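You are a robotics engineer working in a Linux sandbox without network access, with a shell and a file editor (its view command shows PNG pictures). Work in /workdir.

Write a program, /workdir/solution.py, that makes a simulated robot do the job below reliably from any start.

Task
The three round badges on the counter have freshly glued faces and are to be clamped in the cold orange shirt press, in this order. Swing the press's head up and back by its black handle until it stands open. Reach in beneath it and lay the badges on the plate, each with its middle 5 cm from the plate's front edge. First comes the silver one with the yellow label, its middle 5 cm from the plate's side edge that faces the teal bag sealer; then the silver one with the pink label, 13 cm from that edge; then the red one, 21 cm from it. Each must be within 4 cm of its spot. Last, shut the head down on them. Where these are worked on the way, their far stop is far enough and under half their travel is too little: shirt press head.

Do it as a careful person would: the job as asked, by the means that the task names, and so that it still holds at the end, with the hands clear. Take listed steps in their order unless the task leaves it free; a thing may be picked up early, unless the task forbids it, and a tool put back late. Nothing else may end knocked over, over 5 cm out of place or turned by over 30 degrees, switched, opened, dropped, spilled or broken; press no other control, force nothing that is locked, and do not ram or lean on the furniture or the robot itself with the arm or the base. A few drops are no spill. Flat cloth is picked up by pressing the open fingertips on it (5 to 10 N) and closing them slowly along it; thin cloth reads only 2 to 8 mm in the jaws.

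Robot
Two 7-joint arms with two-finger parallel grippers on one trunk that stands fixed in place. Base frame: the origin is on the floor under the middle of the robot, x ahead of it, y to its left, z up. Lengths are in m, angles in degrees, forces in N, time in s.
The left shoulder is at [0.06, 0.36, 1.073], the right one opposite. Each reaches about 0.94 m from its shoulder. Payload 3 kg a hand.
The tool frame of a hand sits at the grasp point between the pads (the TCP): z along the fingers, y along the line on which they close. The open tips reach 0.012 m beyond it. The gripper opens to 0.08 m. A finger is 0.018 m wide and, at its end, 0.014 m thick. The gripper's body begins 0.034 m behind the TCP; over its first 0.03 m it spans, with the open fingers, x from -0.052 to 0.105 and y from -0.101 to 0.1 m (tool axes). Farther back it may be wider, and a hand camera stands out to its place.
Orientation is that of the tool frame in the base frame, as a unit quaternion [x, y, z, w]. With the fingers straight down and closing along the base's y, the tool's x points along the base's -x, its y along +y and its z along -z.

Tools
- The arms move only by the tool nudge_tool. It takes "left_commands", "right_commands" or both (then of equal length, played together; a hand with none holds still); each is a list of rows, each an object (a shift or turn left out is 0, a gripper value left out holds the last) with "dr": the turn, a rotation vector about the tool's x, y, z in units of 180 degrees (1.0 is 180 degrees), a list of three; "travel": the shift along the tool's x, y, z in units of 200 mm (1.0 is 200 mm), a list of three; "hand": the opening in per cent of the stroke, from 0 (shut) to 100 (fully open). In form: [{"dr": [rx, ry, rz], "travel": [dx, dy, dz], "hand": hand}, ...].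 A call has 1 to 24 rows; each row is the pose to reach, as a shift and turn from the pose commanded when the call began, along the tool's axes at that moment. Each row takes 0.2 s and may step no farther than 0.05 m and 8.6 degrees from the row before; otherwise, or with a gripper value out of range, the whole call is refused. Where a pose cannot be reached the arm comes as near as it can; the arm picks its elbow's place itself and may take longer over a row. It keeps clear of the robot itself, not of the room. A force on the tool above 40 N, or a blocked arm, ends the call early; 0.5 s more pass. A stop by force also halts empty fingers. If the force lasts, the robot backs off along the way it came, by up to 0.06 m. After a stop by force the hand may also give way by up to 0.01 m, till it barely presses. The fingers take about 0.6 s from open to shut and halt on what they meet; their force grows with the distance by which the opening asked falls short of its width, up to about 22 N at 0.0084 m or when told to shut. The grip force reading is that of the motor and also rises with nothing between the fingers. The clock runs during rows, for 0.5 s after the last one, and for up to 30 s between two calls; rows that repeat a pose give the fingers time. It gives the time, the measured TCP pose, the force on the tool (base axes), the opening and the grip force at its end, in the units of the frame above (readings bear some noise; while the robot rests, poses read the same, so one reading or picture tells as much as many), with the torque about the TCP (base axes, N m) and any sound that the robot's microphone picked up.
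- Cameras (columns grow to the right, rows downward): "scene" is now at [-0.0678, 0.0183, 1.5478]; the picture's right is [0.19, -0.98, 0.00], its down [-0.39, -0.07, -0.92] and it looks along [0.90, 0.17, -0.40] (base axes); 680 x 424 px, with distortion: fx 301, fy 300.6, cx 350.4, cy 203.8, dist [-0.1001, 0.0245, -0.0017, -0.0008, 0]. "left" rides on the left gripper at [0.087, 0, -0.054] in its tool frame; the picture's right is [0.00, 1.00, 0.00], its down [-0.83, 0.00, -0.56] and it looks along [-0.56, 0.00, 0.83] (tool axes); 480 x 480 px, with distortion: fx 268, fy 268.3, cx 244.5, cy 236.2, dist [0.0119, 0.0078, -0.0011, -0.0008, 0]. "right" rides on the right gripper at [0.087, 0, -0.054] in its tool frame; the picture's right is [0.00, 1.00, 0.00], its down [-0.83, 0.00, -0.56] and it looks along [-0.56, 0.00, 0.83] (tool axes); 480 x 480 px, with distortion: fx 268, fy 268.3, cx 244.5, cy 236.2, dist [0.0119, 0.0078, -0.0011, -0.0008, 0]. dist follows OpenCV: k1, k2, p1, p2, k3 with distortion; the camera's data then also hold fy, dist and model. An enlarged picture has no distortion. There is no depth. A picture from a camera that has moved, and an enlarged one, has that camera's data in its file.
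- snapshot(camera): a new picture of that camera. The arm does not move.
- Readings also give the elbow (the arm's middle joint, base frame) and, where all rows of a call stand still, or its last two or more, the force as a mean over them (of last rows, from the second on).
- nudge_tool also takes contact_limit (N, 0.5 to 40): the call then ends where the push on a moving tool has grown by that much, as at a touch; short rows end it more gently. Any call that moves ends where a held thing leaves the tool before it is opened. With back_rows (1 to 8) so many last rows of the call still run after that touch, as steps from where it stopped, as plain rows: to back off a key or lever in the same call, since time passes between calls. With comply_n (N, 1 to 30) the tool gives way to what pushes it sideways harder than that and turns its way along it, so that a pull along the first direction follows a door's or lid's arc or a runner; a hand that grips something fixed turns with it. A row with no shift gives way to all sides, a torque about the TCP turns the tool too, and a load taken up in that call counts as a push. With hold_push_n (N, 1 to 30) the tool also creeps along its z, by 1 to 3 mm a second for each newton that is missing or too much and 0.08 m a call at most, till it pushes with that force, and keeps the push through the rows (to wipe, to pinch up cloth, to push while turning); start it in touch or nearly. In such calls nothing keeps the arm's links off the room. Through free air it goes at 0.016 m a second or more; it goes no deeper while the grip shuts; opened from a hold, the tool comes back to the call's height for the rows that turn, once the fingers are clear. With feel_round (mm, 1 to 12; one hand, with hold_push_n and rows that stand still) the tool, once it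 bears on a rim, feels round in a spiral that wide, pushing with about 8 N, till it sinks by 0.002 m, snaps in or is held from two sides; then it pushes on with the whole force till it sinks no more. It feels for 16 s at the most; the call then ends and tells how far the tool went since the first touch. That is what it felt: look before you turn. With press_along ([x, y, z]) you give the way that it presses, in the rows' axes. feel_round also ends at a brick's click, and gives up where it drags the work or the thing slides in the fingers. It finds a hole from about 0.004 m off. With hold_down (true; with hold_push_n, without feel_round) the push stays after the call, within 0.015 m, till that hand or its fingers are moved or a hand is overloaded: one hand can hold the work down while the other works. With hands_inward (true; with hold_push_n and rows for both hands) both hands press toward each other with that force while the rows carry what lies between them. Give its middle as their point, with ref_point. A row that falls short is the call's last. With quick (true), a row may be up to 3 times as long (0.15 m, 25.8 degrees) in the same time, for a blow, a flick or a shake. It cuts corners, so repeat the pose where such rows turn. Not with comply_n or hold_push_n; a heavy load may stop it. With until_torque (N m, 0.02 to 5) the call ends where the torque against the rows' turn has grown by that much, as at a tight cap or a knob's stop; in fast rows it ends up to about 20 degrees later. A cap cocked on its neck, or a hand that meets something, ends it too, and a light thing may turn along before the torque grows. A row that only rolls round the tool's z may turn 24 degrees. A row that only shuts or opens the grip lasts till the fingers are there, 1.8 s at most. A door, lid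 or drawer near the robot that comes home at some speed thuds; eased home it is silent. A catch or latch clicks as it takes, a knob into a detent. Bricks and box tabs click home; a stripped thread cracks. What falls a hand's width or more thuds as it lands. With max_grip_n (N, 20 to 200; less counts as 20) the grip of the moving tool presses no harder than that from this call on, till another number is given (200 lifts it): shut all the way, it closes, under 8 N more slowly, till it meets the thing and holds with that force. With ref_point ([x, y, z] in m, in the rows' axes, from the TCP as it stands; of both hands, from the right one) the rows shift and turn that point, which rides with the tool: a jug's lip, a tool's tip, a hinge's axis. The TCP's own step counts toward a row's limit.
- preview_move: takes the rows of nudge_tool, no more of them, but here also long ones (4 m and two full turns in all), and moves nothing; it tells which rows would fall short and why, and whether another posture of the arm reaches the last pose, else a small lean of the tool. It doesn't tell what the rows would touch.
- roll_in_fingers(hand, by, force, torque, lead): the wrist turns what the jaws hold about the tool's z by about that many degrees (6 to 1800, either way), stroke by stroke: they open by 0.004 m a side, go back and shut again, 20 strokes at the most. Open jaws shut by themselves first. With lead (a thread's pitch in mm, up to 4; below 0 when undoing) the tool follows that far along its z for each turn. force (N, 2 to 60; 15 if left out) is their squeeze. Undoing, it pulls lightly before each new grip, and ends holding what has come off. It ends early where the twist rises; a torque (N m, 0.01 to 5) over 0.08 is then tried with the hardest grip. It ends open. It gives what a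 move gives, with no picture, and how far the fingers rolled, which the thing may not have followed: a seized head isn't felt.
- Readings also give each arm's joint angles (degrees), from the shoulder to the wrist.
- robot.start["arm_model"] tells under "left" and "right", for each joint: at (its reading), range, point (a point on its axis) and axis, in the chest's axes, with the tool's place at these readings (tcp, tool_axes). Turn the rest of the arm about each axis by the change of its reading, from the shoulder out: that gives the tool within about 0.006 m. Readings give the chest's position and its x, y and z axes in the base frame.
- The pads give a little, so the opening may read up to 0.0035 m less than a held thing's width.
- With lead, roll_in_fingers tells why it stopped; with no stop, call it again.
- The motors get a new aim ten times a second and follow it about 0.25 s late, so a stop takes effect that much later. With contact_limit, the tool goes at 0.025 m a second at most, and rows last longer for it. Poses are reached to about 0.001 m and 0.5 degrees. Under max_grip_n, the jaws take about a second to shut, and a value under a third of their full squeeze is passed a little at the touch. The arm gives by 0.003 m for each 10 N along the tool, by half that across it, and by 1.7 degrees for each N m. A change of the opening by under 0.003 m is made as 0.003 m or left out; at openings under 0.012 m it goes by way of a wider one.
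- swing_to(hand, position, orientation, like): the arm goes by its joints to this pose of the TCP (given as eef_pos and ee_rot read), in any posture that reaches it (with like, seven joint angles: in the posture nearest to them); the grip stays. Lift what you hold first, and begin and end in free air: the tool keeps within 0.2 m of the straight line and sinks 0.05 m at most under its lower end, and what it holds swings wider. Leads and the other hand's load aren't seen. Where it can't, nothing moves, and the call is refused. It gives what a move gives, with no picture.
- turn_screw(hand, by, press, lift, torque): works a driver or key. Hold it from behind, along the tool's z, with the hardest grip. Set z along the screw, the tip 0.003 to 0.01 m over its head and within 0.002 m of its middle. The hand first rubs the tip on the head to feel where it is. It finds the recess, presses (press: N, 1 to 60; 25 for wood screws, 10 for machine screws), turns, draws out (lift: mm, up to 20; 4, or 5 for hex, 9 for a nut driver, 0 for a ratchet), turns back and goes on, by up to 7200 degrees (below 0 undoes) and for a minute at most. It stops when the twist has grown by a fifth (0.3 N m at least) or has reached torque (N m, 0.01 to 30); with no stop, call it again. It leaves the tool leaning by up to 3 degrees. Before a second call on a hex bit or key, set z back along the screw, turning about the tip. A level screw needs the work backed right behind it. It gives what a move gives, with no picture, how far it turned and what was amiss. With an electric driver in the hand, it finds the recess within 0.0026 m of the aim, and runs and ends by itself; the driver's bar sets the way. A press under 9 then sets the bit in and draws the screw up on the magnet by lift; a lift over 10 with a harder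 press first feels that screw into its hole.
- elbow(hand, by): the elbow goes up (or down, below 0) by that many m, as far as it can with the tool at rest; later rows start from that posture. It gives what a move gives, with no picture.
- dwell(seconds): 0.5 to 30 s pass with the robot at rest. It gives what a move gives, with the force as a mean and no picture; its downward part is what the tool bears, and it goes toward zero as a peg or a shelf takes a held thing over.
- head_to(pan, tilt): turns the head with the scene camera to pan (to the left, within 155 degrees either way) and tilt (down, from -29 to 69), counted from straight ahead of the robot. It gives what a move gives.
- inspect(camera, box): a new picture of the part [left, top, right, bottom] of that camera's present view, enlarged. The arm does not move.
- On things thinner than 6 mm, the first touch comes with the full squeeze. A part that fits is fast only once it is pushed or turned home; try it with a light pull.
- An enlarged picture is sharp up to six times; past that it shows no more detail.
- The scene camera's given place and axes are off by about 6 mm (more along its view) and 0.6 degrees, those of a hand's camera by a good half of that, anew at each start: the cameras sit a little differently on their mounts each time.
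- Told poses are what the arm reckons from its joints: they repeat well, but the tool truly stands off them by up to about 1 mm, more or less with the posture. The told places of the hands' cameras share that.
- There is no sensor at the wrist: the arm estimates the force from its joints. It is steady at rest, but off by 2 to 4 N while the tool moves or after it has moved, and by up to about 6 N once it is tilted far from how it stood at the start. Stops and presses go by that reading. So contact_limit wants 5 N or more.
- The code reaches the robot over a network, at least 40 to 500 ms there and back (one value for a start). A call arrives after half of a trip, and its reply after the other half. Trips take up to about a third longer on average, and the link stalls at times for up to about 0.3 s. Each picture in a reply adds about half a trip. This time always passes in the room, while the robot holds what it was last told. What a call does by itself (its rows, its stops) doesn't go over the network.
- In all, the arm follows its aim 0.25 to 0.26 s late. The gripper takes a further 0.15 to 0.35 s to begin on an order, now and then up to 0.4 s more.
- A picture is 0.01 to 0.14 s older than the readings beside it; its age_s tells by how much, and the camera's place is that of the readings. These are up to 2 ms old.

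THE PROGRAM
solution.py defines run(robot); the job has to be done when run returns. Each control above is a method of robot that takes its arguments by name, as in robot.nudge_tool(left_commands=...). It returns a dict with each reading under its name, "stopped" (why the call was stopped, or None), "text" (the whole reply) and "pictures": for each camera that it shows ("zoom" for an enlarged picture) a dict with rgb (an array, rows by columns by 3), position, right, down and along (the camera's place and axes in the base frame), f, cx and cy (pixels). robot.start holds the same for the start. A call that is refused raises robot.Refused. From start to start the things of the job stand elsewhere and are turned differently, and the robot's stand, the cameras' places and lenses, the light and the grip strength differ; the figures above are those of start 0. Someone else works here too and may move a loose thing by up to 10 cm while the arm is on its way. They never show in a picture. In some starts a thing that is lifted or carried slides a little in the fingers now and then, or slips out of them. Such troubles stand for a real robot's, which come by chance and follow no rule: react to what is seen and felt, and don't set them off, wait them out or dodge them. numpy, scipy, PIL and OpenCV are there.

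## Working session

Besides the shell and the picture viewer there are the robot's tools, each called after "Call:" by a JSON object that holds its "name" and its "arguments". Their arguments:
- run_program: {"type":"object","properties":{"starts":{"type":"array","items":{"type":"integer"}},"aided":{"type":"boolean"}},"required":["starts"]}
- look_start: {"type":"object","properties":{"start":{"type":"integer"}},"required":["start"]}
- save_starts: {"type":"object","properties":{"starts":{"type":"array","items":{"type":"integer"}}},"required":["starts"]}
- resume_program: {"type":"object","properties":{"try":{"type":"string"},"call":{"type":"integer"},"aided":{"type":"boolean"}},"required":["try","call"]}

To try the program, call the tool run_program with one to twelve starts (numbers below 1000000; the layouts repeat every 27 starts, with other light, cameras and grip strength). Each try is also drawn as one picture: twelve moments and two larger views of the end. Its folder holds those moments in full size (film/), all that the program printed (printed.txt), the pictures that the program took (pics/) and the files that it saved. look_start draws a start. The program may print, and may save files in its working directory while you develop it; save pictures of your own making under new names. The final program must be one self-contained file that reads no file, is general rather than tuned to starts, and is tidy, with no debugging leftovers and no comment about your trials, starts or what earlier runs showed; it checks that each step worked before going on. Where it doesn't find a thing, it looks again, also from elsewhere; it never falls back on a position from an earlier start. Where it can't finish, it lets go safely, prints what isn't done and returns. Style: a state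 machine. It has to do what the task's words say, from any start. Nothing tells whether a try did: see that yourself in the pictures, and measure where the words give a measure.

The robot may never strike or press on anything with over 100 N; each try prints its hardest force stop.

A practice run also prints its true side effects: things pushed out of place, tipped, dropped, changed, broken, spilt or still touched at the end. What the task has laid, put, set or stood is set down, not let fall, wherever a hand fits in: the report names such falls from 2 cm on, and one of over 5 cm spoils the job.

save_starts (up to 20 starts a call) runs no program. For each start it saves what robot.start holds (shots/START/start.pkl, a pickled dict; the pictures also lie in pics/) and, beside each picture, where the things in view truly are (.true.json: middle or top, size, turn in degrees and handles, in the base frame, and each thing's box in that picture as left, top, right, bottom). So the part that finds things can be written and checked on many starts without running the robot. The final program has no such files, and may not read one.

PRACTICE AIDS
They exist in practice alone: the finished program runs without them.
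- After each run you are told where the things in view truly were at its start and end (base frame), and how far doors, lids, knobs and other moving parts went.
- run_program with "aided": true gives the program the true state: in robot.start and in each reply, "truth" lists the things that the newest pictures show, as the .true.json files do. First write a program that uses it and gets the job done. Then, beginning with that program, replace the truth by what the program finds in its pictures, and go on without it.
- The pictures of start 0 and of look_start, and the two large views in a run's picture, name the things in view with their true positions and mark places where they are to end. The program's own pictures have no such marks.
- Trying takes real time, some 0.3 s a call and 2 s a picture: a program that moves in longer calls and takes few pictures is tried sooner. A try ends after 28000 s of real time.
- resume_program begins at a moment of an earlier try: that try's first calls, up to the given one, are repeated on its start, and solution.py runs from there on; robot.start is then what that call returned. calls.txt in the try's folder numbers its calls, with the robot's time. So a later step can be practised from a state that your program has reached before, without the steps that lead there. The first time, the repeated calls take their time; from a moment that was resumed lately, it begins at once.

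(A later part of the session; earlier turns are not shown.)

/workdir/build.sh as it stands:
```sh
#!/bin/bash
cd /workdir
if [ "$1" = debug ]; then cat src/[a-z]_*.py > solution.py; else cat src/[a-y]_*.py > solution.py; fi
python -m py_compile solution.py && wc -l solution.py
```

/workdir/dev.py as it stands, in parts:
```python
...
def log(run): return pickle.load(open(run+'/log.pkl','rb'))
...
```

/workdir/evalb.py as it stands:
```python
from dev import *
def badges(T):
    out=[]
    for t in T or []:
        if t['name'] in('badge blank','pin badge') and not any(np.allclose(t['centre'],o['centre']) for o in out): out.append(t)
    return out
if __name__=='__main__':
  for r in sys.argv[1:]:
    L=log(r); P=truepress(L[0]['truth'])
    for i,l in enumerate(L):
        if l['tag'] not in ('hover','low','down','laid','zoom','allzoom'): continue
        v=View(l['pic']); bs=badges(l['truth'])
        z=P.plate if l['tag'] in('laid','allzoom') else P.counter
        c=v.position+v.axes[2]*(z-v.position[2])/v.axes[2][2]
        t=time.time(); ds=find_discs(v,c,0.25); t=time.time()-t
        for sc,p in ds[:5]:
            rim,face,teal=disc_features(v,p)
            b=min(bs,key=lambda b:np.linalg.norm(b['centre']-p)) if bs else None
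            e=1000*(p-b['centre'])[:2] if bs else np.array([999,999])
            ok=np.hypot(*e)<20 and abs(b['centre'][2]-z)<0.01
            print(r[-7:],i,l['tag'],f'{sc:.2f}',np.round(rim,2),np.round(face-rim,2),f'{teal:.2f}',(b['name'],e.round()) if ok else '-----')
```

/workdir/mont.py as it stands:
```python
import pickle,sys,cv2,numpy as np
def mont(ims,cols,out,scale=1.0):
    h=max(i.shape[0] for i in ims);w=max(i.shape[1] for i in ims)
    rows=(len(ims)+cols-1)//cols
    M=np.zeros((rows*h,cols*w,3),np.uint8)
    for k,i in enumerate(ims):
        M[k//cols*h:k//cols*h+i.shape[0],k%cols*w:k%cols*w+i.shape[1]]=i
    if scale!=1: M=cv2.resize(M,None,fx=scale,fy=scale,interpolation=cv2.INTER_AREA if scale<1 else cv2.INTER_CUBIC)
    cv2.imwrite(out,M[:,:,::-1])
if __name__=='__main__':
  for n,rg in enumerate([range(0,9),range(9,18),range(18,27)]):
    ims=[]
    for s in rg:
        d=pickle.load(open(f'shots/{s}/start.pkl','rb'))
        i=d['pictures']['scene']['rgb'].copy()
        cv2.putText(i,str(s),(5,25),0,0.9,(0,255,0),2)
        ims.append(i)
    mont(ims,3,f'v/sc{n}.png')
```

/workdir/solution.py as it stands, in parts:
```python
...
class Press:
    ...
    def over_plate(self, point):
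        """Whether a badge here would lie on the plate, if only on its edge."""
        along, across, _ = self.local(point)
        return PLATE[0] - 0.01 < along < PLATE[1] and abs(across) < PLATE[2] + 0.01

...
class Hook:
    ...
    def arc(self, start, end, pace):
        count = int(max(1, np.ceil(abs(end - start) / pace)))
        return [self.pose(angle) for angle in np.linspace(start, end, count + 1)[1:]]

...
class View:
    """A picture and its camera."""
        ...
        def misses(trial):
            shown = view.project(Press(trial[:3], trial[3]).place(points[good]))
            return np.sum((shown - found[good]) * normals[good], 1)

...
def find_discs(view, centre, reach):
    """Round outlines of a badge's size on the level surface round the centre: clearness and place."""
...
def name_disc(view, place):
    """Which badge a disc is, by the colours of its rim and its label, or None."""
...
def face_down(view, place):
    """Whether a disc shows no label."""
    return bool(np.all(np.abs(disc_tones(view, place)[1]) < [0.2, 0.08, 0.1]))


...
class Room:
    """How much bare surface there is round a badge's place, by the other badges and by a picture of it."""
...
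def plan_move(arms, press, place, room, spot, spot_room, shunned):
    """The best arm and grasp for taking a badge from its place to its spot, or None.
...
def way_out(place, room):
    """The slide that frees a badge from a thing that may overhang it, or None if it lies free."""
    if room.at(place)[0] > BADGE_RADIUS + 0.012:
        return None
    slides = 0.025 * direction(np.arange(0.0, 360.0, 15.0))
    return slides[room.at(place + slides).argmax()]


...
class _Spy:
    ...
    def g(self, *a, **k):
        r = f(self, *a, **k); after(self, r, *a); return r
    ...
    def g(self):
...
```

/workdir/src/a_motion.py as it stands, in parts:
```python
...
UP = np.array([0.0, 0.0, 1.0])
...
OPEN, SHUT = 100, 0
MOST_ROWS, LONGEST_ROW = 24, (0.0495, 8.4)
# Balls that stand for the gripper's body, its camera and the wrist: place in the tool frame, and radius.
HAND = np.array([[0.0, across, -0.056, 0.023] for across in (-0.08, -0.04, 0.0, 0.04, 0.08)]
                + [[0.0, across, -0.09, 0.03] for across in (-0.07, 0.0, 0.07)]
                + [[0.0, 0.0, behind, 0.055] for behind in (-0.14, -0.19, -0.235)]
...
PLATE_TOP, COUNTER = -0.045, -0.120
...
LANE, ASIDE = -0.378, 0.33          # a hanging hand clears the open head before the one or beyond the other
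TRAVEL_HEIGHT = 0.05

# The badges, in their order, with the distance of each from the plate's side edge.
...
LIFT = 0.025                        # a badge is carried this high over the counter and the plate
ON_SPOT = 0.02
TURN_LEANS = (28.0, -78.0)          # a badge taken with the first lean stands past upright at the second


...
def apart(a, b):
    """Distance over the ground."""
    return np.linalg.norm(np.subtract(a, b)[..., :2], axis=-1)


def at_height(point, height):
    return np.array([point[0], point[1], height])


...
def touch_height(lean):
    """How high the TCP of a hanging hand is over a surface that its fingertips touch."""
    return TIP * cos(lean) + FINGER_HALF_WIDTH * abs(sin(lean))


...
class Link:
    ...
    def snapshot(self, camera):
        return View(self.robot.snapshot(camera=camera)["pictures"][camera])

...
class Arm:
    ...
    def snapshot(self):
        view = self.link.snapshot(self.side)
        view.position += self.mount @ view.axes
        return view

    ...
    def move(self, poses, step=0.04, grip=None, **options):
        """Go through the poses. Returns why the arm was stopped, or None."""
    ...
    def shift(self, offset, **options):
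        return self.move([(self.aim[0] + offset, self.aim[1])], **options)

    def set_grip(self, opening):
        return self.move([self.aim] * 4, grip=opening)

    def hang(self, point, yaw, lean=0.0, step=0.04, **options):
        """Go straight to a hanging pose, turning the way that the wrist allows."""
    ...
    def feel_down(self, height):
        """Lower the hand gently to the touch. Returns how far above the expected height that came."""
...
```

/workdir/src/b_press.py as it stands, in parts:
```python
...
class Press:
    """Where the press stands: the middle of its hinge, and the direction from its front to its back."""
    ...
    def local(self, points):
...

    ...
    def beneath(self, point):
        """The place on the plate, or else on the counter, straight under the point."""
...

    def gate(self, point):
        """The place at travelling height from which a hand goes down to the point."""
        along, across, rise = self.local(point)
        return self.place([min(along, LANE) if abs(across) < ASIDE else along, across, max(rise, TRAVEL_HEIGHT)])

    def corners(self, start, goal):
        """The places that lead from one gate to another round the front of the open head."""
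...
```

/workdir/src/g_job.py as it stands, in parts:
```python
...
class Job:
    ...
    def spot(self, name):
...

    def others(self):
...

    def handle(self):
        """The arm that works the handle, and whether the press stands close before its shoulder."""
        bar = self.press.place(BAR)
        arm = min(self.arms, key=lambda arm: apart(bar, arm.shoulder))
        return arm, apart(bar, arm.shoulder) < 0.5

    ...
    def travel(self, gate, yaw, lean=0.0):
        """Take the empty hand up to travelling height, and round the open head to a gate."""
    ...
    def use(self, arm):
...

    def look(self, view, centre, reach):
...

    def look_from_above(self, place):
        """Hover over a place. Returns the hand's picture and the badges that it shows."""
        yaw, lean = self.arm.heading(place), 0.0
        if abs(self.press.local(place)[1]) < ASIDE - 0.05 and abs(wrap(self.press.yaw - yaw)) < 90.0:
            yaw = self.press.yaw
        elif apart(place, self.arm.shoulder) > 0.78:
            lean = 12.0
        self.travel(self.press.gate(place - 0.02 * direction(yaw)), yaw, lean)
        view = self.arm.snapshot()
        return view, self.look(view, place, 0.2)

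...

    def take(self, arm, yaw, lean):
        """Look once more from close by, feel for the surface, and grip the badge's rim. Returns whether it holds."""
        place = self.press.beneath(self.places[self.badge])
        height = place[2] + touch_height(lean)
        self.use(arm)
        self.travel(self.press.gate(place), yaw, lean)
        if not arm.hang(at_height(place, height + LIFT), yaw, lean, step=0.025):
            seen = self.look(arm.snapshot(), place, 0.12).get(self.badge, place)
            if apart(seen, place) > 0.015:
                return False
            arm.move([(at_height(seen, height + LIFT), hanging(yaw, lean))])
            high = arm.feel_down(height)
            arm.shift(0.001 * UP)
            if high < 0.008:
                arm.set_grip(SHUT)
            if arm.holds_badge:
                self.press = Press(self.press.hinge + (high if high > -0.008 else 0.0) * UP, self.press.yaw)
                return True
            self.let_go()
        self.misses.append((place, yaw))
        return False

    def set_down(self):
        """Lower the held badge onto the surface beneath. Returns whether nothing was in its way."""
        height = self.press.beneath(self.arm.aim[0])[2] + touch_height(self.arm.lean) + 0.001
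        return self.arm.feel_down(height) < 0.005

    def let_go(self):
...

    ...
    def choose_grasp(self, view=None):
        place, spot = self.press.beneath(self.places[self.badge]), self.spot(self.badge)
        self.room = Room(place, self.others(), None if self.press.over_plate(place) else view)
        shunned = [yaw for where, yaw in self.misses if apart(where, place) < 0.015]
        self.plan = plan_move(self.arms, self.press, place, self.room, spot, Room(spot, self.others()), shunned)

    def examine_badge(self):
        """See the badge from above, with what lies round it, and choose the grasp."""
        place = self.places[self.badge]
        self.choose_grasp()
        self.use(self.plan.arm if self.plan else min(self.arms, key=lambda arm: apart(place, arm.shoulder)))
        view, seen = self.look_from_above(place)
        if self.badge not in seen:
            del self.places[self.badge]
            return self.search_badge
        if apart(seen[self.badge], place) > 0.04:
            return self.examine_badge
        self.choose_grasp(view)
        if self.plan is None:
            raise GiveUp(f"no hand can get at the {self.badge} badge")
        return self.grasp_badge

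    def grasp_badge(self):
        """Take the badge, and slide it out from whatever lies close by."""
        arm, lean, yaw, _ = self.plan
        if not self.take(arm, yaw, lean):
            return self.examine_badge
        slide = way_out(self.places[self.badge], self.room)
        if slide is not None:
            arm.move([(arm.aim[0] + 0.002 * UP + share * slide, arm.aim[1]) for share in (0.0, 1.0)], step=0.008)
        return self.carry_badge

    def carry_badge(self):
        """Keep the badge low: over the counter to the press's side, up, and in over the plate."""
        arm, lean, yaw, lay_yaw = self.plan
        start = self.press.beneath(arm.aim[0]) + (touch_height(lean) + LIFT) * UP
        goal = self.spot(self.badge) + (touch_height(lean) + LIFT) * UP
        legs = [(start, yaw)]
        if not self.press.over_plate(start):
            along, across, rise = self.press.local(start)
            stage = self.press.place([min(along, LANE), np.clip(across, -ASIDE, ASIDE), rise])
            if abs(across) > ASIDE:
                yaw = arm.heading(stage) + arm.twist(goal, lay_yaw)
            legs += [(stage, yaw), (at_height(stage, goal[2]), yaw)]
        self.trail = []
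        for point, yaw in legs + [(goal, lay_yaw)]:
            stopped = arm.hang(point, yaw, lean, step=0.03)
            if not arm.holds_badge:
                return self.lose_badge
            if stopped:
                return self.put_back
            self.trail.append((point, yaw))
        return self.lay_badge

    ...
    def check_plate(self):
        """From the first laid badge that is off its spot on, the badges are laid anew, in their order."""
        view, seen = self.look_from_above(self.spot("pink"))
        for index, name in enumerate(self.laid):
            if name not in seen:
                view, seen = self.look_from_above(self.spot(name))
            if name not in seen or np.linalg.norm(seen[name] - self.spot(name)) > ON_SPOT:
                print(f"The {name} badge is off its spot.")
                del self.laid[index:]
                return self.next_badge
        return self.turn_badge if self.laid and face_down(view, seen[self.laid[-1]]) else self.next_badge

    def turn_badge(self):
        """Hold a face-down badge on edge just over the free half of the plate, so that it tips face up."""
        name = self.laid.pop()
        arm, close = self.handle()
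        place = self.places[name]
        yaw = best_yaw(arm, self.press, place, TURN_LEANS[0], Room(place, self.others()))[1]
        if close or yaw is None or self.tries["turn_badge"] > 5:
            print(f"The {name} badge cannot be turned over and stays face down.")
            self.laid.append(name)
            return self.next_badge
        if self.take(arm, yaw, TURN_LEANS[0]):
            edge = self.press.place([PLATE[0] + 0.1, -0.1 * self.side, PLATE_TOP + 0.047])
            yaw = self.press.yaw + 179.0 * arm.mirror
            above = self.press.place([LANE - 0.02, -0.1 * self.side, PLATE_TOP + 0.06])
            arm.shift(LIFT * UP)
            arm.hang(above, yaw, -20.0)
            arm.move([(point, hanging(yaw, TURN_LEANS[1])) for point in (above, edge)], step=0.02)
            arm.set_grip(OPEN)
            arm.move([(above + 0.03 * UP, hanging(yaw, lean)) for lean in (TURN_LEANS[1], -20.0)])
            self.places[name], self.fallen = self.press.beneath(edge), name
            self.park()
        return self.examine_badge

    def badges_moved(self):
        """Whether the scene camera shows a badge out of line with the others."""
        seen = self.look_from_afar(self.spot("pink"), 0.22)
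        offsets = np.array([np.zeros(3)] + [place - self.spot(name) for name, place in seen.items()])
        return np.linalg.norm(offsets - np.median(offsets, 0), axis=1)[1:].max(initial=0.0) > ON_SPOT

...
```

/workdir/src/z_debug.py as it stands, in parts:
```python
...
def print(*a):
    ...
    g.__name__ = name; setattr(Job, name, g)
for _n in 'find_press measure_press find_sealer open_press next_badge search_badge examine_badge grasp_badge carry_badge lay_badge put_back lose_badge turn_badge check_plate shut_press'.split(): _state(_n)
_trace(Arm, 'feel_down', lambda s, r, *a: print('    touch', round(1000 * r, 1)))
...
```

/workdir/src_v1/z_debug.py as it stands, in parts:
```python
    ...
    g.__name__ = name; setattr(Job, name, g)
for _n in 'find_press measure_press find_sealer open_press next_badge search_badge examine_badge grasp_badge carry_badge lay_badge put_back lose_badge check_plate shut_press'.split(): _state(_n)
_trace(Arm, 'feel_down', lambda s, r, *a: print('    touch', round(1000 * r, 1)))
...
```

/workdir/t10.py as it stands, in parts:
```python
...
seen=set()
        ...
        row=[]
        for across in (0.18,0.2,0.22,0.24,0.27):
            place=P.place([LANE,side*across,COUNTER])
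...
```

```bash
cd /workdir && python - <<'E'
def sub(f,a,b):
    s=open(f).read(); assert s.count(a)==1,(f,a,s.count(a)); open(f,'w').write(s.replace(a,b))
f='src/a_motion.py'
sub(f,"TURN_LEANS = (28.0, -78.0)          # a badge taken with the first lean stands past upright at the second\n","")
sub(f,'''# Balls that stand for the gripper's body, its camera and the wrist: place in the tool frame, and radius.
HAND = np.array([[0.0, across, -0.056, 0.023] for across in (-0.08, -0.04, 0.0, 0.04, 0.08)]
''','''# Balls that stand for the open fingers, the gripper, the wrist and the camera: place in the tool frame, and radius.
HAND = np.array([[0.0, across, -0.024, 0.012] for across in (-0.052, 0.052)]
                + [[0.0, across, -0.056, 0.023] for across in (-0.08, -0.04, 0.0, 0.04, 0.08)]
''')
sub(f,"TRAVEL_HEIGHT = 0.05\n","BESIDE = 0.27                       # a hand on its way down to the counter clears the plate's side here\nTRAVEL_HEIGHT = 0.05\n")
sub('src/b_press.py','''        along, across, rise = self.local(point)
        return self.place([min(along, LANE)''','''        along, across, rise = self.local(point)
        if rise < PLATE_TOP - 0.02:
            across = np.sign(across) * max(abs(across), BESIDE)
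        return self.place([min(along, LANE)''')
f='src/g_job.py'
s=open(f).read()
a=s.index("    def take(self"); b=s.index("    def set_down(self):"); s=s[:a]+s[b:]
a=s.index("    def turn_badge(self):"); b=s.index("    def badges_moved(self):"); s=s[:a]+s[b:]
a=s.index("    def grasp_badge(self):"); b=s.index("    def carry_badge(self):")
s=s[:a]+'''    def grasp_badge(self):
        """See from close by that the badge is still there, feel for the surface, and take it by its rim."""
        arm, lean, yaw, _ = self.plan
        place = self.press.beneath(self.places[self.badge])
        height = place[2] + touch_height(lean)
        self.use(arm)
        self.travel(self.press.gate(place), yaw, lean)
        if arm.hang(at_height(place, height + LIFT), yaw, lean, step=0.025):
            self.misses.append((place, yaw))
            return self.examine_badge
        if apart(self.look(arm.snapshot(), place, 0.12).get(self.badge, place), place) > 0.01:
            return self.examine_badge
        high = arm.feel_down(height)
        arm.shift(0.001 * UP)
        if high < 0.008:
            arm.set_grip(SHUT)
        if not arm.holds_badge:
            self.misses.append((place, yaw))
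            self.let_go()
            return self.examine_badge
        if high > -0.008:
            self.press = Press(self.press.hinge + high * UP, self.press.yaw)
        slide = way_out(place, self.room)
        if slide is not None:
            arm.move([(arm.aim[0] + 0.002 * UP + share * slide, arm.aim[1]) for share in (0.0, 1.0)], step=0.008)
        return self.carry_badge

'''+s[b:]
open(f,'w').write(s)
sub(f,'''        return self.turn_badge if self.laid and face_down(view, seen[self.laid[-1]]) else self.next_badge
''','''        if self.laid and face_down(view, seen[self.laid[-1]]):
            print(f"The {self.laid[-1]} badge lies face down on its spot.")
        return self.next_badge
''')
sub(f,"< ASIDE - 0.05 and abs","< BESIDE and abs")
sub(f,'''        if self.plan is None:
''','''        if self.plan is None or len(self.shunned()) > 4:
''')
sub(f,'''        shunned = [yaw for where, yaw in self.misses if apart(where, place) < 0.015]
        self.plan = plan_move(self.arms, self.press, place, self.room, spot, Room(spot, self.others()), shunned)
''','''        self.plan = plan_move(self.arms, self.press, place, self.room, spot, Room(spot, self.others()), self.shunned())
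''')
sub(f,'''    def handle(self):
''','''    def shunned(self):
        """The yaws of the grasps that have failed where the badge lies."""
        return [yaw for place, yaw in self.misses if apart(place, self.places[self.badge]) < 0.015]

    def handle(self):
''')
sub('src/z_debug.py',"lose_badge turn_badge check_plate","lose_badge check_plate")
E
./build.sh debug; sed -i 's/for across in (0.18,0.2,0.22,0.24,0.27)/for across in (0.202,0.21,0.22,0.24,0.27)/' t10.py; timeout 500 python t10.py; cat fault_drop.py >> solution.py
```

```text
1199 solution.py
0 [ 0.993 -0.185  1.   ] 0 1.0 r-36 r-20 r-24 l 20 l  4 | r-36 r-20 r-24 l 20 r  8
2 [ 0.993 -0.285  1.   ] 0 1.0 r-40 r-20 r-24 r 20 r  4 | r-40 r-20 r-24 r 20 r  4
8 [ 0.993 -0.235  1.   ] 0 1.0 r-36 r-20 r-24 l 20 r  4 | r-36 r-20 r-24 l 20 r  4
12 [ 0.536 -0.868  1.   ] -45 1.0 r-36 r-20 r-24 r-24 r  8 | r-36 r-20 r-24 r-24 r  4
15 [ 0.993 -0.135  1.   ] 0 1.0   -- r-20 r-24 l 20 l  4 |   -- r-20 r-24 l 20 l  4
26 [ 0.607 -0.797  1.   ] -45 1.0 r-40 r-20 r-24 r-24 r-20 | r-40 r-20 r-24 r-24 r-20
```

Call:
{"name": "run_program", "arguments": {"starts": [144,145,146,148,149,161], "aided": true}}

```text
start 144: the program ran to its end; ended at 414 s after 221 calls; force stops 21, the hardest at 47 N; side effects: none; picture: runs/021_start144/film.png
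truly, at the start (base frame, m): shirt press head middle [0.762, -0.185, 0.979], turned to -0.0 degrees (shut 0.0, open 55.0); badge blank middle [0.604, 0.239, 0.883], turned -148.0 degrees; badge blank middle [0.71, 0.255, 0.883], turned 161.0 degrees; pin badge middle [0.567, 0.454, 0.883], turned 150.0 degrees
truly, at the end (base frame, m): shirt press head middle [0.762, -0.185, 0.982], turned to 0.7 degrees (shut 0.0, open 55.0); badge blank middle [0.62, -0.047, 0.958], turned 70.0 degrees; shirt press platen top [0.748, -0.185, 0.955], turned -90.0 degrees; badge blank middle [0.614, -0.123, 0.958], turned 127.0 degrees; pin badge middle [0.613, -0.205, 0.958], turned -113.0 degrees
truly, parts that move: shirt press head turns from 0 (shut) to 55 (open) degrees: -0 at the start, -0 to 55 on the way, 0.7 at the end; shirt press heat knob turns from 0 (shut) to 120 (open) degrees: 0 at the start, 0 to 0 on the way, 0 at the end; shirt press power switch turns from -7 (shut) to 7 (open) degrees: -7 at the start, -7 to -7 on the way, -7 at the end; bag sealer timer knob turns from 0 (shut) to 270 (open) degrees: -0 at the start, -0 to -0 on the way, -0 at the end; bag sealer power switch turns from -7 (shut) to 7 (open) degrees: -7 at the start, -7 to -7 on the way, -7 at the end; bag sealer bar turns from 0 (shut) to 20 (open) degrees: -0 at the start, -0 to -0 on the way, -0 at the end; badge press lever turns from 0 (shut) to 53 (open) degrees: -0 at the start, -0 to -0 on the way, -0 at the end
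The yellow badge slipped out of the fingers.
The harness drops yellow at 0.212
The yellow badge slipped out of the fingers.
The yellow badge lies face down on its spot.
The pink badge slipped out of the fingers.
The harness drops pink at 0.2
The pink badge slipped out of the fingers.
The pink badge lies face down on its spot.
The red badge slipped out of the fingers.
The harness drops red at 0.209
The red badge slipped out of the fingers.
The red badge lies face down on its spot.
The three badges are clamped in the press.

start 145: the program ran to its end; ended at 208 s after 117 calls; force stops 14, the hardest at 47 N; side effects: pink blank was dropped, not set down; picture: runs/021_start145/film.png
truly, at the start (base frame, m): shirt press head middle [0.762, -0.185, 0.979], turned to -0.0 degrees (shut 0.0, open 55.0); badge blank middle [0.675, 0.21, 0.883], turned 125.0 degrees; badge blank middle [0.554, 0.343, 0.883], turned 157.0 degrees; pin badge middle [0.583, 0.459, 0.883], turned -148.0 degrees
truly, at the end (base frame, m): shirt press head middle [0.84, -0.185, 1.175], turned to 54.0 degrees (shut 0.0, open 55.0); badge blank middle [0.617, -0.047, 0.958], turned 109.0 degrees; shirt press platen top [0.748, -0.185, 0.955], turned -90.0 degrees; badge blank middle [0.607, 0.011, 0.883], turned 167.0 degrees; pin badge middle [0.583, 0.459, 0.883], turned -148.0 degrees
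truly, parts that move: shirt press head turns from 0 (shut) to 55 (open) degrees: -0 at the start, -0 to 55 on the way, 54 at the end; shirt press heat knob turns from 0 (shut) to 120 (open) degrees: 0 at the start, 0 to 0 on the way, 0 at the end; shirt press power switch turns from -7 (shut) to 7 (open) degrees: -7 at the start, -7 to -7 on the way, -7 at the end; bag sealer timer knob turns from 0 (shut) to 270 (open) degrees: -0 at the start, -0 to -0 on the way, -0 at the end; bag sealer power switch turns from -7 (shut) to 7 (open) degrees: -7 at the start, -7 to -7 on the way, -7 at the end; bag sealer bar turns from 0 (shut) to 20 (open) degrees: -0 at the start, -0 to -0 on the way, -0 at the end; badge press lever turns from 0 (shut) to 53 (open) degrees: -0 at the start, -0 to -0 on the way, -0 at the end; label printer power button slides from 0 (shut) to 2 (open) mm: -0 at the start, -0 to -0 on the way, -0 at the end
The harness drops yellow at 0.197
The yellow badge slipped out of the fingers.
The harness drops pink at 0.213
The pink badge slipped out of the fingers.
Stopped: the pink badge is nowhere to be seen. Not done: lay the pink badge, lay the red badge, shut the press.

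start 146: the program ran to its end; ended at 311 s after 188 calls; force stops 20, the hardest at 47 N; side effects: none; picture: runs/021_start146/film.png
truly, at the start (base frame, m): shirt press head middle [0.762, -0.185, 0.979], turned to -0.0 degrees (shut 0.0, open 55.0); badge blank middle [0.744, 0.429, 0.883], turned -17.0 degrees; shirt press platen top [0.748, -0.185, 0.955], turned -90.0 degrees; badge blank middle [0.733, 0.258, 0.883], turned -144.0 degrees; pin badge middle [0.624, 0.436, 0.883], turned -176.0 degrees
truly, at the end (base frame, m): shirt press head middle [0.762, -0.185, 0.982], turned to 0.7 degrees (shut 0.0, open 55.0); badge blank middle [0.613, -0.044, 0.958], turned 66.0 degrees; shirt press platen top [0.748, -0.185, 0.955], turned -90.0 degrees; badge blank middle [0.614, -0.125, 0.958], turned 153.0 degrees; pin badge middle [0.614, -0.204, 0.958], turned -61.0 degrees
truly, parts that move: shirt press head turns from 0 (shut) to 55 (open) degrees: -0 at the start, -0 to 55 on the way, 0.7 at the end; shirt press heat knob turns from 0 (shut) to 120 (open) degrees: 0 at the start, 0 to 0 on the way, 0 at the end; shirt press power switch turns from -7 (shut) to 7 (open) degrees: -7 at the start, -7 to -7 on the way, -7 at the end; bag sealer power switch turns from -7 (shut) to 7 (open) degrees: -7 at the start, -7 to -7 on the way, -7 at the end; bag sealer timer knob turns from 0 (shut) to 270 (open) degrees: -0 at the start, -0 to -0 on the way, -0 at the end; bag sealer bar turns from 0 (shut) to 20 (open) degrees: -0 at the start, -0 to -0 on the way, -0 at the end; badge press lever turns from 0 (shut) to 53 (open) degrees: -0 at the start, -0 to -0 on the way, -0 at the end
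The harness drops yellow at 0.208
The yellow badge slipped out of the fingers.
The harness drops pink at 0.209
The pink badge slipped out of the fingers.
The pink badge lies face down on its spot.
The harness drops red at 0.207
The red badge slipped out of the fingers.
The red badge lies face down on its spot.
The three badges are clamped in the press.

start 148: the program ran to its end; ended at 285 s after 168 calls; force stops 21, the hardest at 45 N; side effects: pin badge was dropped, not set down; pin badge was let fall 8 cm into its place; picture: runs/021_start148/film.png
truly, at the start (base frame, m): shirt press head middle [0.762, -0.235, 0.979], turned to -0.0 degrees (shut 0.0, open 55.0); badge blank middle [0.57, 0.187, 0.883], turned 141.0 degrees; badge blank middle [0.671, 0.107, 0.883], turned -118.0 degrees; pin badge middle [0.58, 0.26, 0.883], turned 0.0 degrees
truly, at the end (base frame, m): shirt press head middle [0.841, -0.235, 1.175], turned to 54.2 degrees (shut 0.0, open 55.0); badge blank middle [0.616, -0.094, 0.958], turned -99.0 degrees; shirt press platen top [0.748, -0.235, 0.955], turned -90.0 degrees; badge blank middle [0.618, -0.175, 0.958], turned 80.0 degrees; pin badge middle [0.591, -0.047, 0.883], turned -50.0 degrees
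truly, parts that move: shirt press head turns from 0 (shut) to 55 (open) degrees: -0 at the start, -0 to 55 on the way, 54.2 at the end; shirt press heat knob turns from 0 (shut) to 120 (open) degrees: 0 at the start, 0 to 0 on the way, 0 at the end; shirt press power switch turns from -7 (shut) to 7 (open) degrees: -7 at the start, -7 to -7 on the way, -7 at the end; bag sealer timer knob turns from 0 (shut) to 270 (open) degrees: -0 at the start, -0 to -0 on the way, -0 at the end; bag sealer power switch turns from -7 (shut) to 7 (open) degrees: -7 at the start, -7 to -7 on the way, -7 at the end; bag sealer bar turns from 0 (shut) to 20 (open) degrees: -0 at the start, -0 to -0 on the way, -0 at the end; badge press lever turns from 0 (shut) to 53 (open) degrees: -0 at the start, -0 to -0 on the way, -0 at the end
The harness drops yellow at 0.211
The yellow badge slipped out of the fingers.
The yellow badge lies face down on its spot.
The harness drops pink at 0.213
The pink badge slipped out of the fingers.
The pink badge lies face down on its spot.
The harness drops red at 0.203
The red badge slipped out of the fingers.
Stopped: the red badge is nowhere to be seen. Not done: lay the red badge, shut the press.

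start 149: the program ran to its end; ended at 732 s after 562 calls; force stops 26, the hardest at 46 N; side effects: pin badge was dropped, not set down; picture: runs/021_start149/film.png
truly, at the start (base frame, m): shirt press head middle [0.762, -0.185, 0.979], turned to -0.0 degrees (shut 0.0, open 55.0); badge blank middle [0.735, 0.233, 0.883], turned -30.0 degrees; badge blank middle [0.587, 0.309, 0.883], turned -152.0 degrees; pin badge middle [0.563, 0.41, 0.883], turned 154.0 degrees
truly, at the end (base frame, m): shirt press head middle [0.84, -0.185, 1.174], turned to 54.0 degrees (shut 0.0, open 55.0); badge blank middle [0.615, -0.047, 0.958], turned -60.0 degrees; shirt press platen top [0.748, -0.185, 0.955], turned -90.0 degrees; badge blank middle [0.613, -0.128, 0.958], turned -9.0 degrees; pin badge middle [0.711, 0.293, 0.908], turned 61.0 degrees
truly, parts that move: shirt press head turns from 0 (shut) to 55 (open) degrees: -0 at the start, -0 to 55 on the way, 54 at the end; shirt press heat knob turns from 0 (shut) to 120 (open) degrees: 0 at the start, 0 to 0 on the way, 0 at the end; shirt press power switch turns from -7 (shut) to 7 (open) degrees: -7 at the start, -7 to -7 on the way, -7 at the end; bag sealer timer knob turns from 0 (shut) to 270 (open) degrees: -0 at the start, -0 to -0 on the way, -0 at the end; bag sealer power switch turns from -7 (shut) to 7 (open) degrees: -7 at the start, -7 to -7 on the way, -7 at the end; bag sealer bar turns from 0 (shut) to 20 (open) degrees: -0 at the start, -0 to -0 on the way, -0 at the end; badge press lever turns from 0 (shut) to 53 (open) degrees: -0 at the start, -0 to -0 on the way, -0 at the end
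The harness drops yellow at 0.194
The yellow badge slipped out of the fingers.
The harness drops pink at 0.217
The pink badge slipped out of the fingers.
The pink badge slipped out of the fingers.
The pink badge lies face down on its spot.
The harness drops red at 0.207
The red badge slipped out of the fingers.
Stopped: the step 'examine_badge' keeps failing. Not done: lay the red badge, shut the press.

start 161: the program ran to its end; ended at 172 s after 116 calls; force stops 35, the hardest at 45 N; side effects: yellow blank was dropped, not set down; picture: runs/021_start161/film.png
truly, at the start (base frame, m): shirt press head middle [0.443, -0.634, 0.979], turned to -0.0 degrees (shut 0.0, open 55.0); badge blank middle [0.708, -0.336, 0.883], turned -119.0 degrees; shirt press platen top [0.433, -0.624, 0.955], turned -135.0 degrees; badge blank middle [0.823, -0.228, 0.883], turned -22.0 degrees; pin badge middle [0.773, -0.083, 0.883], turned 45.0 degrees
truly, at the end (base frame, m): shirt press head middle [0.501, -0.692, 1.177], turned to 54.9 degrees (shut 0.0, open 55.0); badge blank middle [0.826, -0.42, 0.903], turned -70.0 degrees; shirt press platen top [0.433, -0.624, 0.955], turned -135.0 degrees; badge blank middle [0.823, -0.228, 0.883], turned -22.0 degrees; pin badge middle [0.773, -0.083, 0.883], turned 45.0 degrees
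truly, parts that move: shirt press head turns from 0 (shut) to 55 (open) degrees: -0 at the start, -0 to 55 on the way, 54.9 at the end; shirt press heat knob turns from 0 (shut) to 120 (open) degrees: 0 at the start, 0 to 0 on the way, 0 at the end; shirt press power switch turns from -7 (shut) to 7 (open) degrees: -7 at the start, -7 to -7 on the way, -7 at the end; bag sealer timer knob turns from 0 (shut) to 270 (open) degrees: -0 at the start, -0 to -0 on the way, -0 at the end; bag sealer power switch turns from -7 (shut) to 7 (open) degrees: -7 at the start, -7 to -7 on the way, -7 at the end; bag sealer bar turns from 0 (shut) to 20 (open) degrees: -0 at the start, -0 to -0 on the way, -0 at the end; badge press lever turns from 0 (shut) to 53 (open) degrees: -0 at the start, -0 to -0 on the way, -0 at the end
The harness drops yellow at 0.211
The yellow badge slipped out of the fingers.
Stopped: the yellow badge is nowhere to be seen. Not done: lay the yellow badge, lay the pink badge, lay the red badge, shut the press.
```

```bash
cd /workdir && ls runs | tail -3 && grep -c "harness" solution.py; for n in 145 148 149 161; do echo "== $n"; tac runs/021_start$n/debug.txt | sed '/harness/q' | tac | cut -c1-200 | head -16; done; python - <<'E'
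from dev import *
from evalb import badges
for n in (145,148,149,161):
    L=log(f'runs/021_start{n}'); P=Press(*L[-1]['press'])
    b={tuple(x['centre']):x['tilt'] for l in L[-11:] for x in badges(l['truth'])}
    print(n,[(P.local(np.array(c))[:2].round(3).tolist(),t) for c,t in b.items()])
E
```

```text
021_start148
021_start149
021_start161
2
== 145
The harness drops pink at 0.213
The pink badge slipped out of the fingers.
142.7 examine_badge pink #10
154.5 search_badge pink #11
Stopped: the pink badge is nowhere to be seen. Not done: lay the pink badge, lay the red badge, shut the press.
== 148
The harness drops red at 0.203
The red badge slipped out of the fingers.
226.7 examine_badge red #16
236.8 search_badge red #17
Stopped: the red badge is nowhere to be seen. Not done: lay the red badge, shut the press.
== 149
The harness drops red at 0.207
The red badge slipped out of the fingers.
228.4 examine_badge red #19
238.7 search_badge red #20
262.8 examine_badge red #29
264.5 search_badge red #30
292.0 examine_badge red #41
294.5 search_badge red #42
322.1 examine_badge red #53
324.6 search_badge red #54
352.4 examine_badge red #65
354.1 search_badge red #66
382.3 examine_badge red #77
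384.7 search_badge red #78
412.9 examine_badge red #89
414.6 search_badge red #90
== 161
The harness drops yellow at 0.211
The yellow badge slipped out of the fingers.
117.5 examine_badge yellow #8
120.7 search_badge yellow #9
Stopped: the yellow badge is nowhere to be seen. Not done: lay the yellow badge, lay the pink badge, lay the red badge, shut the press.
145 [([-0.376, 0.139], 0), ([-0.386, 0.197], 180), ([-0.411, 0.644], 0)]
148 [([-0.378, 0.14], 180), ([-0.376, 0.059], 180), ([-0.404, 0.186], 0)]
149 [([-0.377, 0.139], 0), ([-0.379, 0.058], 180), ([-0.279, 0.478], 90)]
161 [([-0.114, 0.425], 50), ([-0.253, 0.558], 0), ([-0.391, 0.625], 0)]
```

```bash
cd /workdir && cat src/g_job.py
```

```text
# The job

class Job:
    """The state machine: each state does one step, checks it, and returns the state that follows."""

    TRIES = {"find_press": 2, "measure_press": 4, "open_press": 3, "shut_press": 5}
    BADGE_TRIES = 25

    def __init__(self, robot):
        self.link = Link(robot)
        self.arms = [Arm(self.link, side) for side in SHOULDERS]    # the one at work comes first
        self.tries = Counter()
        self.press = None
        self.side = None        # the side of the press that faces the sealer
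        self.angle = 0.0        # how far the head is open
        self.places = {}        # where each badge was last seen
        self.laid = []          # the badges that lie on their spots, in their order
        self.fallen = None      # the badge that has fallen and is not laid yet
        self.plan = self.room = None
        self.misses = []        # place and yaw of each grasp that failed
        self.trail = []         # the way that the held badge has come
        self.opened = self.shut = False

    def run(self):
        state = self.find_press
        while state:
            self.tries[state.__name__] += 1
            if self.tries[state.__name__] > self.TRIES.get(state.__name__, self.BADGE_TRIES):
                raise GiveUp(f"the step '{state.__name__}' keeps failing")
            state = state()

    @property
    def arm(self):
        return self.arms[0]

    @property
    def badge(self):
        """The badge whose turn it is."""
        return list(BADGES)[len(self.laid)]

    def spot(self, name):
        return self.press.place([PLATE[0] + FROM_FRONT, self.side * (PLATE[2] - BADGES[name]), PLATE_TOP])

    def others(self):
        return [place for name, place in self.places.items() if name != self.badge]

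    def shunned(self):
        """The yaws of the grasps that have failed where the badge lies."""
        return [yaw for place, yaw in self.misses if apart(place, self.places[self.badge]) < 0.015]

    def handle(self):
        """The arm that works the handle, and whether the press stands close before its shoulder."""
        bar = self.press.place(BAR)
        arm = min(self.arms, key=lambda arm: apart(bar, arm.shoulder))
        return arm, apart(bar, arm.shoulder) < 0.5

    # Moving about the open press

    def travel(self, gate, yaw, lean=0.0):
        """Take the empty hand up to travelling height, and round the open head to a gate."""
        arm = self.arm
        start = self.press.gate(arm.aim[0])
        if np.linalg.norm(start - arm.aim[0]) > 0.02:
            arm.hang(start, arm.yaw, arm.lean, step=0.03)
        for corner in self.press.corners(start, gate):
            arm.hang(corner, arm.heading(corner), grip=OPEN)
        return arm.hang(gate, yaw, lean, grip=OPEN)

    def park(self):
        if np.linalg.norm(self.arm.aim[0] - self.arm.rest) > 0.02:
            self.travel(self.arm.rest, 0.0)
            self.arm.park()

    def use(self, arm):
        if arm is not self.arm:
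            self.park()
            self.arms.reverse()

    def look(self, view, centre, reach):
        seen = find_badges(view, self.press, centre, reach, self.places, self.fallen)
        self.places.update(seen)
        return seen

    def look_from_above(self, place):
        """Hover over a place. Returns the hand's picture and the badges that it shows."""
        yaw, lean = self.arm.heading(place), 0.0
        if abs(self.press.local(place)[1]) < BESIDE and abs(wrap(self.press.yaw - yaw)) < 90.0:
            yaw = self.press.yaw
        elif apart(place, self.arm.shoulder) > 0.78:
            lean = 12.0
        self.travel(self.press.gate(place - 0.02 * direction(yaw)), yaw, lean)
        view = self.arm.snapshot()
        return view, self.look(view, place, 0.2)

    def look_from_afar(self, centre, reach):
        return self.look(self.link.watch(grid(centre, reach, reach)), centre, reach)

    def leave_handle(self, hook):
        """Let go of the handle, see whether the head stands where the hand left it, and park."""
        felt = hook.angle
        hook.leave()
        self.arm.hang(self.press.place([-0.52, 0.0, 0.4]), self.press.yaw, 15.0, grip=OPEN)
        seen = head_angle(self.arm.snapshot(), self.press)
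        self.angle = float(np.clip(felt if abs(seen - felt) < 5.0 else seen, 0.0, FAR_STOP))
        self.arm.park()

    def set_down(self):
        """Lower the held badge onto the surface beneath. Returns whether nothing was in its way."""
        height = self.press.beneath(self.arm.aim[0])[2] + touch_height(self.arm.lean) + 0.001
        return self.arm.feel_down(height) < 0.005

    def let_go(self):
        self.arm.set_grip(OPEN)
        self.arm.shift(LIFT * UP, step=0.015)

    # States

    def find_press(self):
        self.press = find_press(self.link.scene) if self.tries["find_press"] == 1 else None
        for arm in self.arms:
            arm.park()
        for pan in (0.0, -50.0, 50.0, -100.0, 100.0):
            self.press = self.press or find_press(self.link.turn_head(pan, 32.0))
        if self.press is None:
            raise GiveUp("the shirt press is nowhere to be seen")
        self.arms.sort(key=lambda arm: apart(self.press.place(BAR), arm.shoulder))
        return self.measure_press

    def measure_press(self):
        """Fit the press's outlines from just above its handle."""
        for offset in ([-0.01, 0.0, 0.16], [-0.04, 0.03, 0.19], [0.0, -0.03, 0.21]):
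            self.arm.hang(self.press.place(BAR + offset), self.press.yaw)
            view = self.arm.snapshot()
            rough = find_press(view, self.press) or self.press
            fitted = fit_press(view, rough)
            moved = np.linalg.norm((fitted or rough).place(BAR) - self.press.place(BAR))
            self.press = fitted or rough
            if fitted and moved < 0.04:
                return self.open_press if self.side else self.find_sealer
        return self.find_press

    def find_sealer(self):
        self.side = sealer_side(self.link.scene, self.press)
        for across in (0.6, -0.6):
            if self.side is None:
                self.arm.park()
                view = self.link.watch(grid(self.press.place([-0.15, across, COUNTER]), 0.4, 0.4))
                self.side = sealer_side(view, self.press)
        if self.side is None:
            raise GiveUp("the bag sealer is nowhere to be seen")
        return self.open_press

    def open_press(self):
        """Hook the bar from below: by a rolled fingertip from afar, in the crook of a finger from close by."""
        arm, close = self.handle()
        if close:
            hook = Hook(arm, self.press, ([0, 20, 55], [22, 50, 67]), -90.0, 0.0, (-0.041, -0.0165), 0.021)
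            if hook.come(self.angle, 0.01):
                hook.feel_palm(self.angle)
                hook.raise_head((1.5, 2.5))
        else:
            hook = Hook(arm, self.press, ([0, 42, 55], [66, 68, 87]), 19.0, -0.078, (0.006, 0.0), 0.011)
            if hook.come(self.angle, -0.003):
                hook.raise_head((3.0, 3.0))
        self.leave_handle(hook)
        if self.angle > FAR_STOP - 4.0:
            self.opened = True
            return self.next_badge
        if self.angle < 6.0:
            self.angle = 0.0
            return self.measure_press
        return self.open_press

    def next_badge(self):
        if len(self.laid) == len(BADGES):
            return self.shut_press
        return self.examine_badge if self.badge in self.places else self.search_badge

    def search_badge(self):
        """Look over the counter and the plate with the scene camera, then with a hand."""
        self.park()
        for across in (0.5, 0.0, 0.95, -0.5):
            if self.badge in self.look_from_afar(self.press.place([-0.3, across * self.side, COUNTER]), 0.3):
                return self.examine_badge
        for across in (0.1, 0.35, 0.6, 0.85, -0.1, -0.35):
            place = self.press.beneath(self.press.place([-0.33, across * self.side, 0.0]))
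            self.use(min(self.arms, key=lambda arm: apart(place, arm.shoulder)))
            if self.badge in self.look_from_above(place)[1]:
                return self.examine_badge
        raise GiveUp(f"the {self.badge} badge is nowhere to be seen")

    def choose_grasp(self, view=None):
        place, spot = self.press.beneath(self.places[self.badge]), self.spot(self.badge)
        self.room = Room(place, self.others(), None if self.press.over_plate(place) else view)
        self.plan = plan_move(self.arms, self.press, place, self.room, spot, Room(spot, self.others()), self.shunned())

    def examine_badge(self):
        """See the badge from above, with what lies round it, and choose the grasp."""
        place = self.places[self.badge]
        self.choose_grasp()
        self.use(self.plan.arm if self.plan else min(self.arms, key=lambda arm: apart(place, arm.shoulder)))
        view, seen = self.look_from_above(place)
        if self.badge not in seen:
            del self.places[self.badge]
            return self.search_badge
        if apart(seen[self.badge], place) > 0.04:
            return self.examine_badge
        self.choose_grasp(view)
        if self.plan is None or len(self.shunned()) > 4:
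            raise GiveUp(f"no hand can get at the {self.badge} badge")
        return self.grasp_badge

    def grasp_badge(self):
        """See from close by that the badge is still there, feel for the surface, and take it by its rim."""
        arm, lean, yaw, _ = self.plan
        place = self.press.beneath(self.places[self.badge])
        height = place[2] + touch_height(lean)
        self.use(arm)
        self.travel(self.press.gate(place), yaw, lean)
        if arm.hang(at_height(place, height + LIFT), yaw, lean, step=0.025):
            self.misses.append((place, yaw))
            return self.examine_badge
        if apart(self.look(arm.snapshot(), place, 0.12).get(self.badge, place), place) > 0.01:
            return self.examine_badge
        high = arm.feel_down(height)
        arm.shift(0.001 * UP)
        if high < 0.008:
            arm.set_grip(SHUT)
        if not arm.holds_badge:
            self.misses.append((place, yaw))
            self.let_go()
            return self.examine_badge
        if high > -0.008:
            self.press = Press(self.press.hinge + high * UP, self.press.yaw)
        slide = way_out(place, self.room)
        if slide is not None:
            arm.move([(arm.aim[0] + 0.002 * UP + share * slide, arm.aim[1]) for share in (0.0, 1.0)], step=0.008)
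        return self.carry_badge

    def carry_badge(self):
        """Keep the badge low: over the counter to the press's side, up, and in over the plate."""
        arm, lean, yaw, lay_yaw = self.plan
        start = self.press.beneath(arm.aim[0]) + (touch_height(lean) + LIFT) * UP
        goal = self.spot(self.badge) + (touch_height(lean) + LIFT) * UP
        legs = [(start, yaw)]
        if not self.press.over_plate(start):
            along, across, rise = self.press.local(start)
            stage = self.press.place([min(along, LANE), np.clip(across, -ASIDE, ASIDE), rise])
            if abs(across) > ASIDE:
                yaw = arm.heading(stage) + arm.twist(goal, lay_yaw)
            legs += [(stage, yaw), (at_height(stage, goal[2]), yaw)]
        self.trail = []
        for point, yaw in legs + [(goal, lay_yaw)]:
            stopped = arm.hang(point, yaw, lean, step=0.03)
            if not arm.holds_badge:
                return self.lose_badge
            if stopped:
                return self.put_back
            self.trail.append((point, yaw))
        return self.lay_badge

    def lay_badge(self):
        free = self.set_down()
        if not self.arm.holds_badge:
            return self.lose_badge
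        if not free:
            return self.put_back
        self.let_go()
        self.places[self.badge] = self.spot(self.badge)
        self.laid.append(self.badge)
        self.fallen = None
        return self.check_plate

    def put_back(self):
        """Something is in the way: take the badge back to where it lay, and see to the plate."""
        for point, yaw in reversed(self.trail):
            if self.arm.holds_badge:
                self.arm.hang(point, yaw, self.plan.lean, step=0.03)
        if not self.arm.holds_badge:
            return self.lose_badge
        self.set_down()
        self.places[self.badge] = self.press.beneath(self.arm.aim[0])
        self.let_go()
        return self.check_plate

    def lose_badge(self):
        print(f"The {self.badge} badge slipped out of the fingers.")
        self.places[self.badge] = self.press.beneath(self.arm.aim[0])
        self.fallen = self.badge
        self.arm.shift(LIFT * UP)
        return self.examine_badge

    def check_plate(self):
        """From the first laid badge that is off its spot on, the badges are laid anew, in their order."""
        view, seen = self.look_from_above(self.spot("pink"))
        for index, name in enumerate(self.laid):
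            if name not in seen:
                view, seen = self.look_from_above(self.spot(name))
            if name not in seen or np.linalg.norm(seen[name] - self.spot(name)) > ON_SPOT:
                print(f"The {name} badge is off its spot.")
                del self.laid[index:]
                return self.next_badge
        if self.laid and face_down(view, seen[self.laid[-1]]):
            print(f"The {self.laid[-1]} badge lies face down on its spot.")
        return self.next_badge

    def badges_moved(self):
        """Whether the scene camera shows a badge out of line with the others."""
        seen = self.look_from_afar(self.spot("pink"), 0.22)
        offsets = np.array([np.zeros(3)] + [place - self.spot(name) for name, place in seen.items()])
        return np.linalg.norm(offsets - np.median(offsets, 0), axis=1)[1:].max(initial=0.0) > ON_SPOT

    def shut_press(self):
        """Bear on the bar from above with shut fingers, or from close by hold it between the pads."""
        arm, close = self.handle()
        self.park()
        self.use(arm)
        if close:
            hook = Hook(arm, self.press, ([0, 55], [5, 60]), -90.0, 0.0, (0.0, 0.0), 0.0)
        else:
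            hook = Hook(arm, self.press, ([0, 40, 55], [45, 80, 100]), 0.0, -0.04, (-0.0195, 0.0), -0.011, SHUT)
        if hook.come(self.angle):
            if self.tries["shut_press"] < 4 and self.angle > FAR_STOP - 4.0 and self.badges_moved():
                self.leave_handle(hook)
                self.use(self.plan.arm)
                return self.check_plate
            arm.set_grip(SHUT)
            hook.lower_head()
        self.leave_handle(hook)
        self.shut = self.angle < 2.0
        return None if self.shut else self.shut_press

    # The end

    def stand_clear(self):
        """Set down what the hand still holds, and take the hand away."""
        if self.arm.holds_badge:
            self.set_down()
            self.let_go()
        if self.press:
            self.park()

    def left_to_do(self):
        steps = [("open the press", self.opened)]
        steps += [(f"lay the {name} badge", name in self.laid) for name in BADGES]
        return [step for step, done in steps + [("shut the press", self.shut)] if not done]


def run(robot):
    job = Job(robot)
    try:
        job.run()
        print("The three badges are clamped in the press.")
    except (GiveUp, robot.Refused) as reason:
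        print(f"Stopped: {reason}. Not done: {', '.join(job.left_to_do())}.")
        try:
            job.stand_clear()
        except robot.Refused as refusal:
            print(f"The hand could not be taken away: {refusal}")
```

```bash
cd /workdir && python - <<'E'
from dev import *
L=log('runs/021_start149')
for i in (27,28,29):
    l=L[i]; v=View(l['pic']); P=Press(*l['press']); print(i,l['tag'],l['cam'],P.local(v.position).round(2))
    c=np.array(l['readings'][l['cam']+'_eef_pos'])
    for lev in (P.counter,P.plate):
        for s,p in find_discs(v,at_height(c,lev),0.22):
            if P.over_plate(p)==(lev==P.plate): print('    ',round(s,2),P.local(p).round(3),name_disc(v,p),face_down(v,p))
E
cat > fault_paths.py <<'E'


# practice harness: force the rarely used paths once each
_ONCE = set()
def _once(key):
    if key in _ONCE: return False
    _ONCE.add(key); print('The harness forces', key); return True
def _wrap(cls, name):
    def deco(g):
        f = getattr(cls, name)
        h = lambda self, *a, **k: g(f, self, *a, **k)
        h.__name__ = name; setattr(cls, name, h)
    return deco
@_wrap(Hook, 'raise_head')
def _(f, self, pace):
    if not _once('half opening'): return f(self, pace)
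    for _i in range(30):
        if self.angle < 3.0: self.arm.move(self.arc(self.angle, 3.5, 1.0))
@_wrap(Job, 'look_from_afar')
def _(f, self, *a):
    if self.tries['search_badge'] == 1 and self.tries['examine_badge'] == 0:
        _once('hand search'); return {}
    return f(self, *a)
@_wrap(Job, 'set_down')
def _(f, self):
    return f(self) and not (self.badge == 'yellow' and _once('put back'))
@_wrap(Job, 'carry_badge')
def _(f, self):
    if self.badge != 'pink' or self.tries['shut_press']: return f(self)
    spot = self.spot; _once('pink off its spot')
    self.spot = lambda n: spot(n) + self.press.axes @ [0.045, 0.0, 0.0]
    r = f(self); del self.spot; return r
@_wrap(Job, 'check_plate')
def _(f, self):
    return self.next_badge if len(self.laid) > 1 and not self.tries['shut_press'] else f(self)
@_wrap(Hook, 'lower_head')
def _(f, self):
    if not _once('half shutting'): return f(self)
    self.arm.move(self.arc(self.angle, 44.0, 1.7))
E
./build.sh debug && cat fault_paths.py >> solution.py
```

```text
27 search_badge left [-0.43  0.38  0.11]
28 search_badge left [-0.44  0.59  0.1 ]
     0.4 [-0.363  0.798 -0.12 ] None False
     0.57 [-0.256  0.47  -0.12 ] None True
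29 examine_badge left [-0.37  0.48  0.1 ]
1199 solution.py
```

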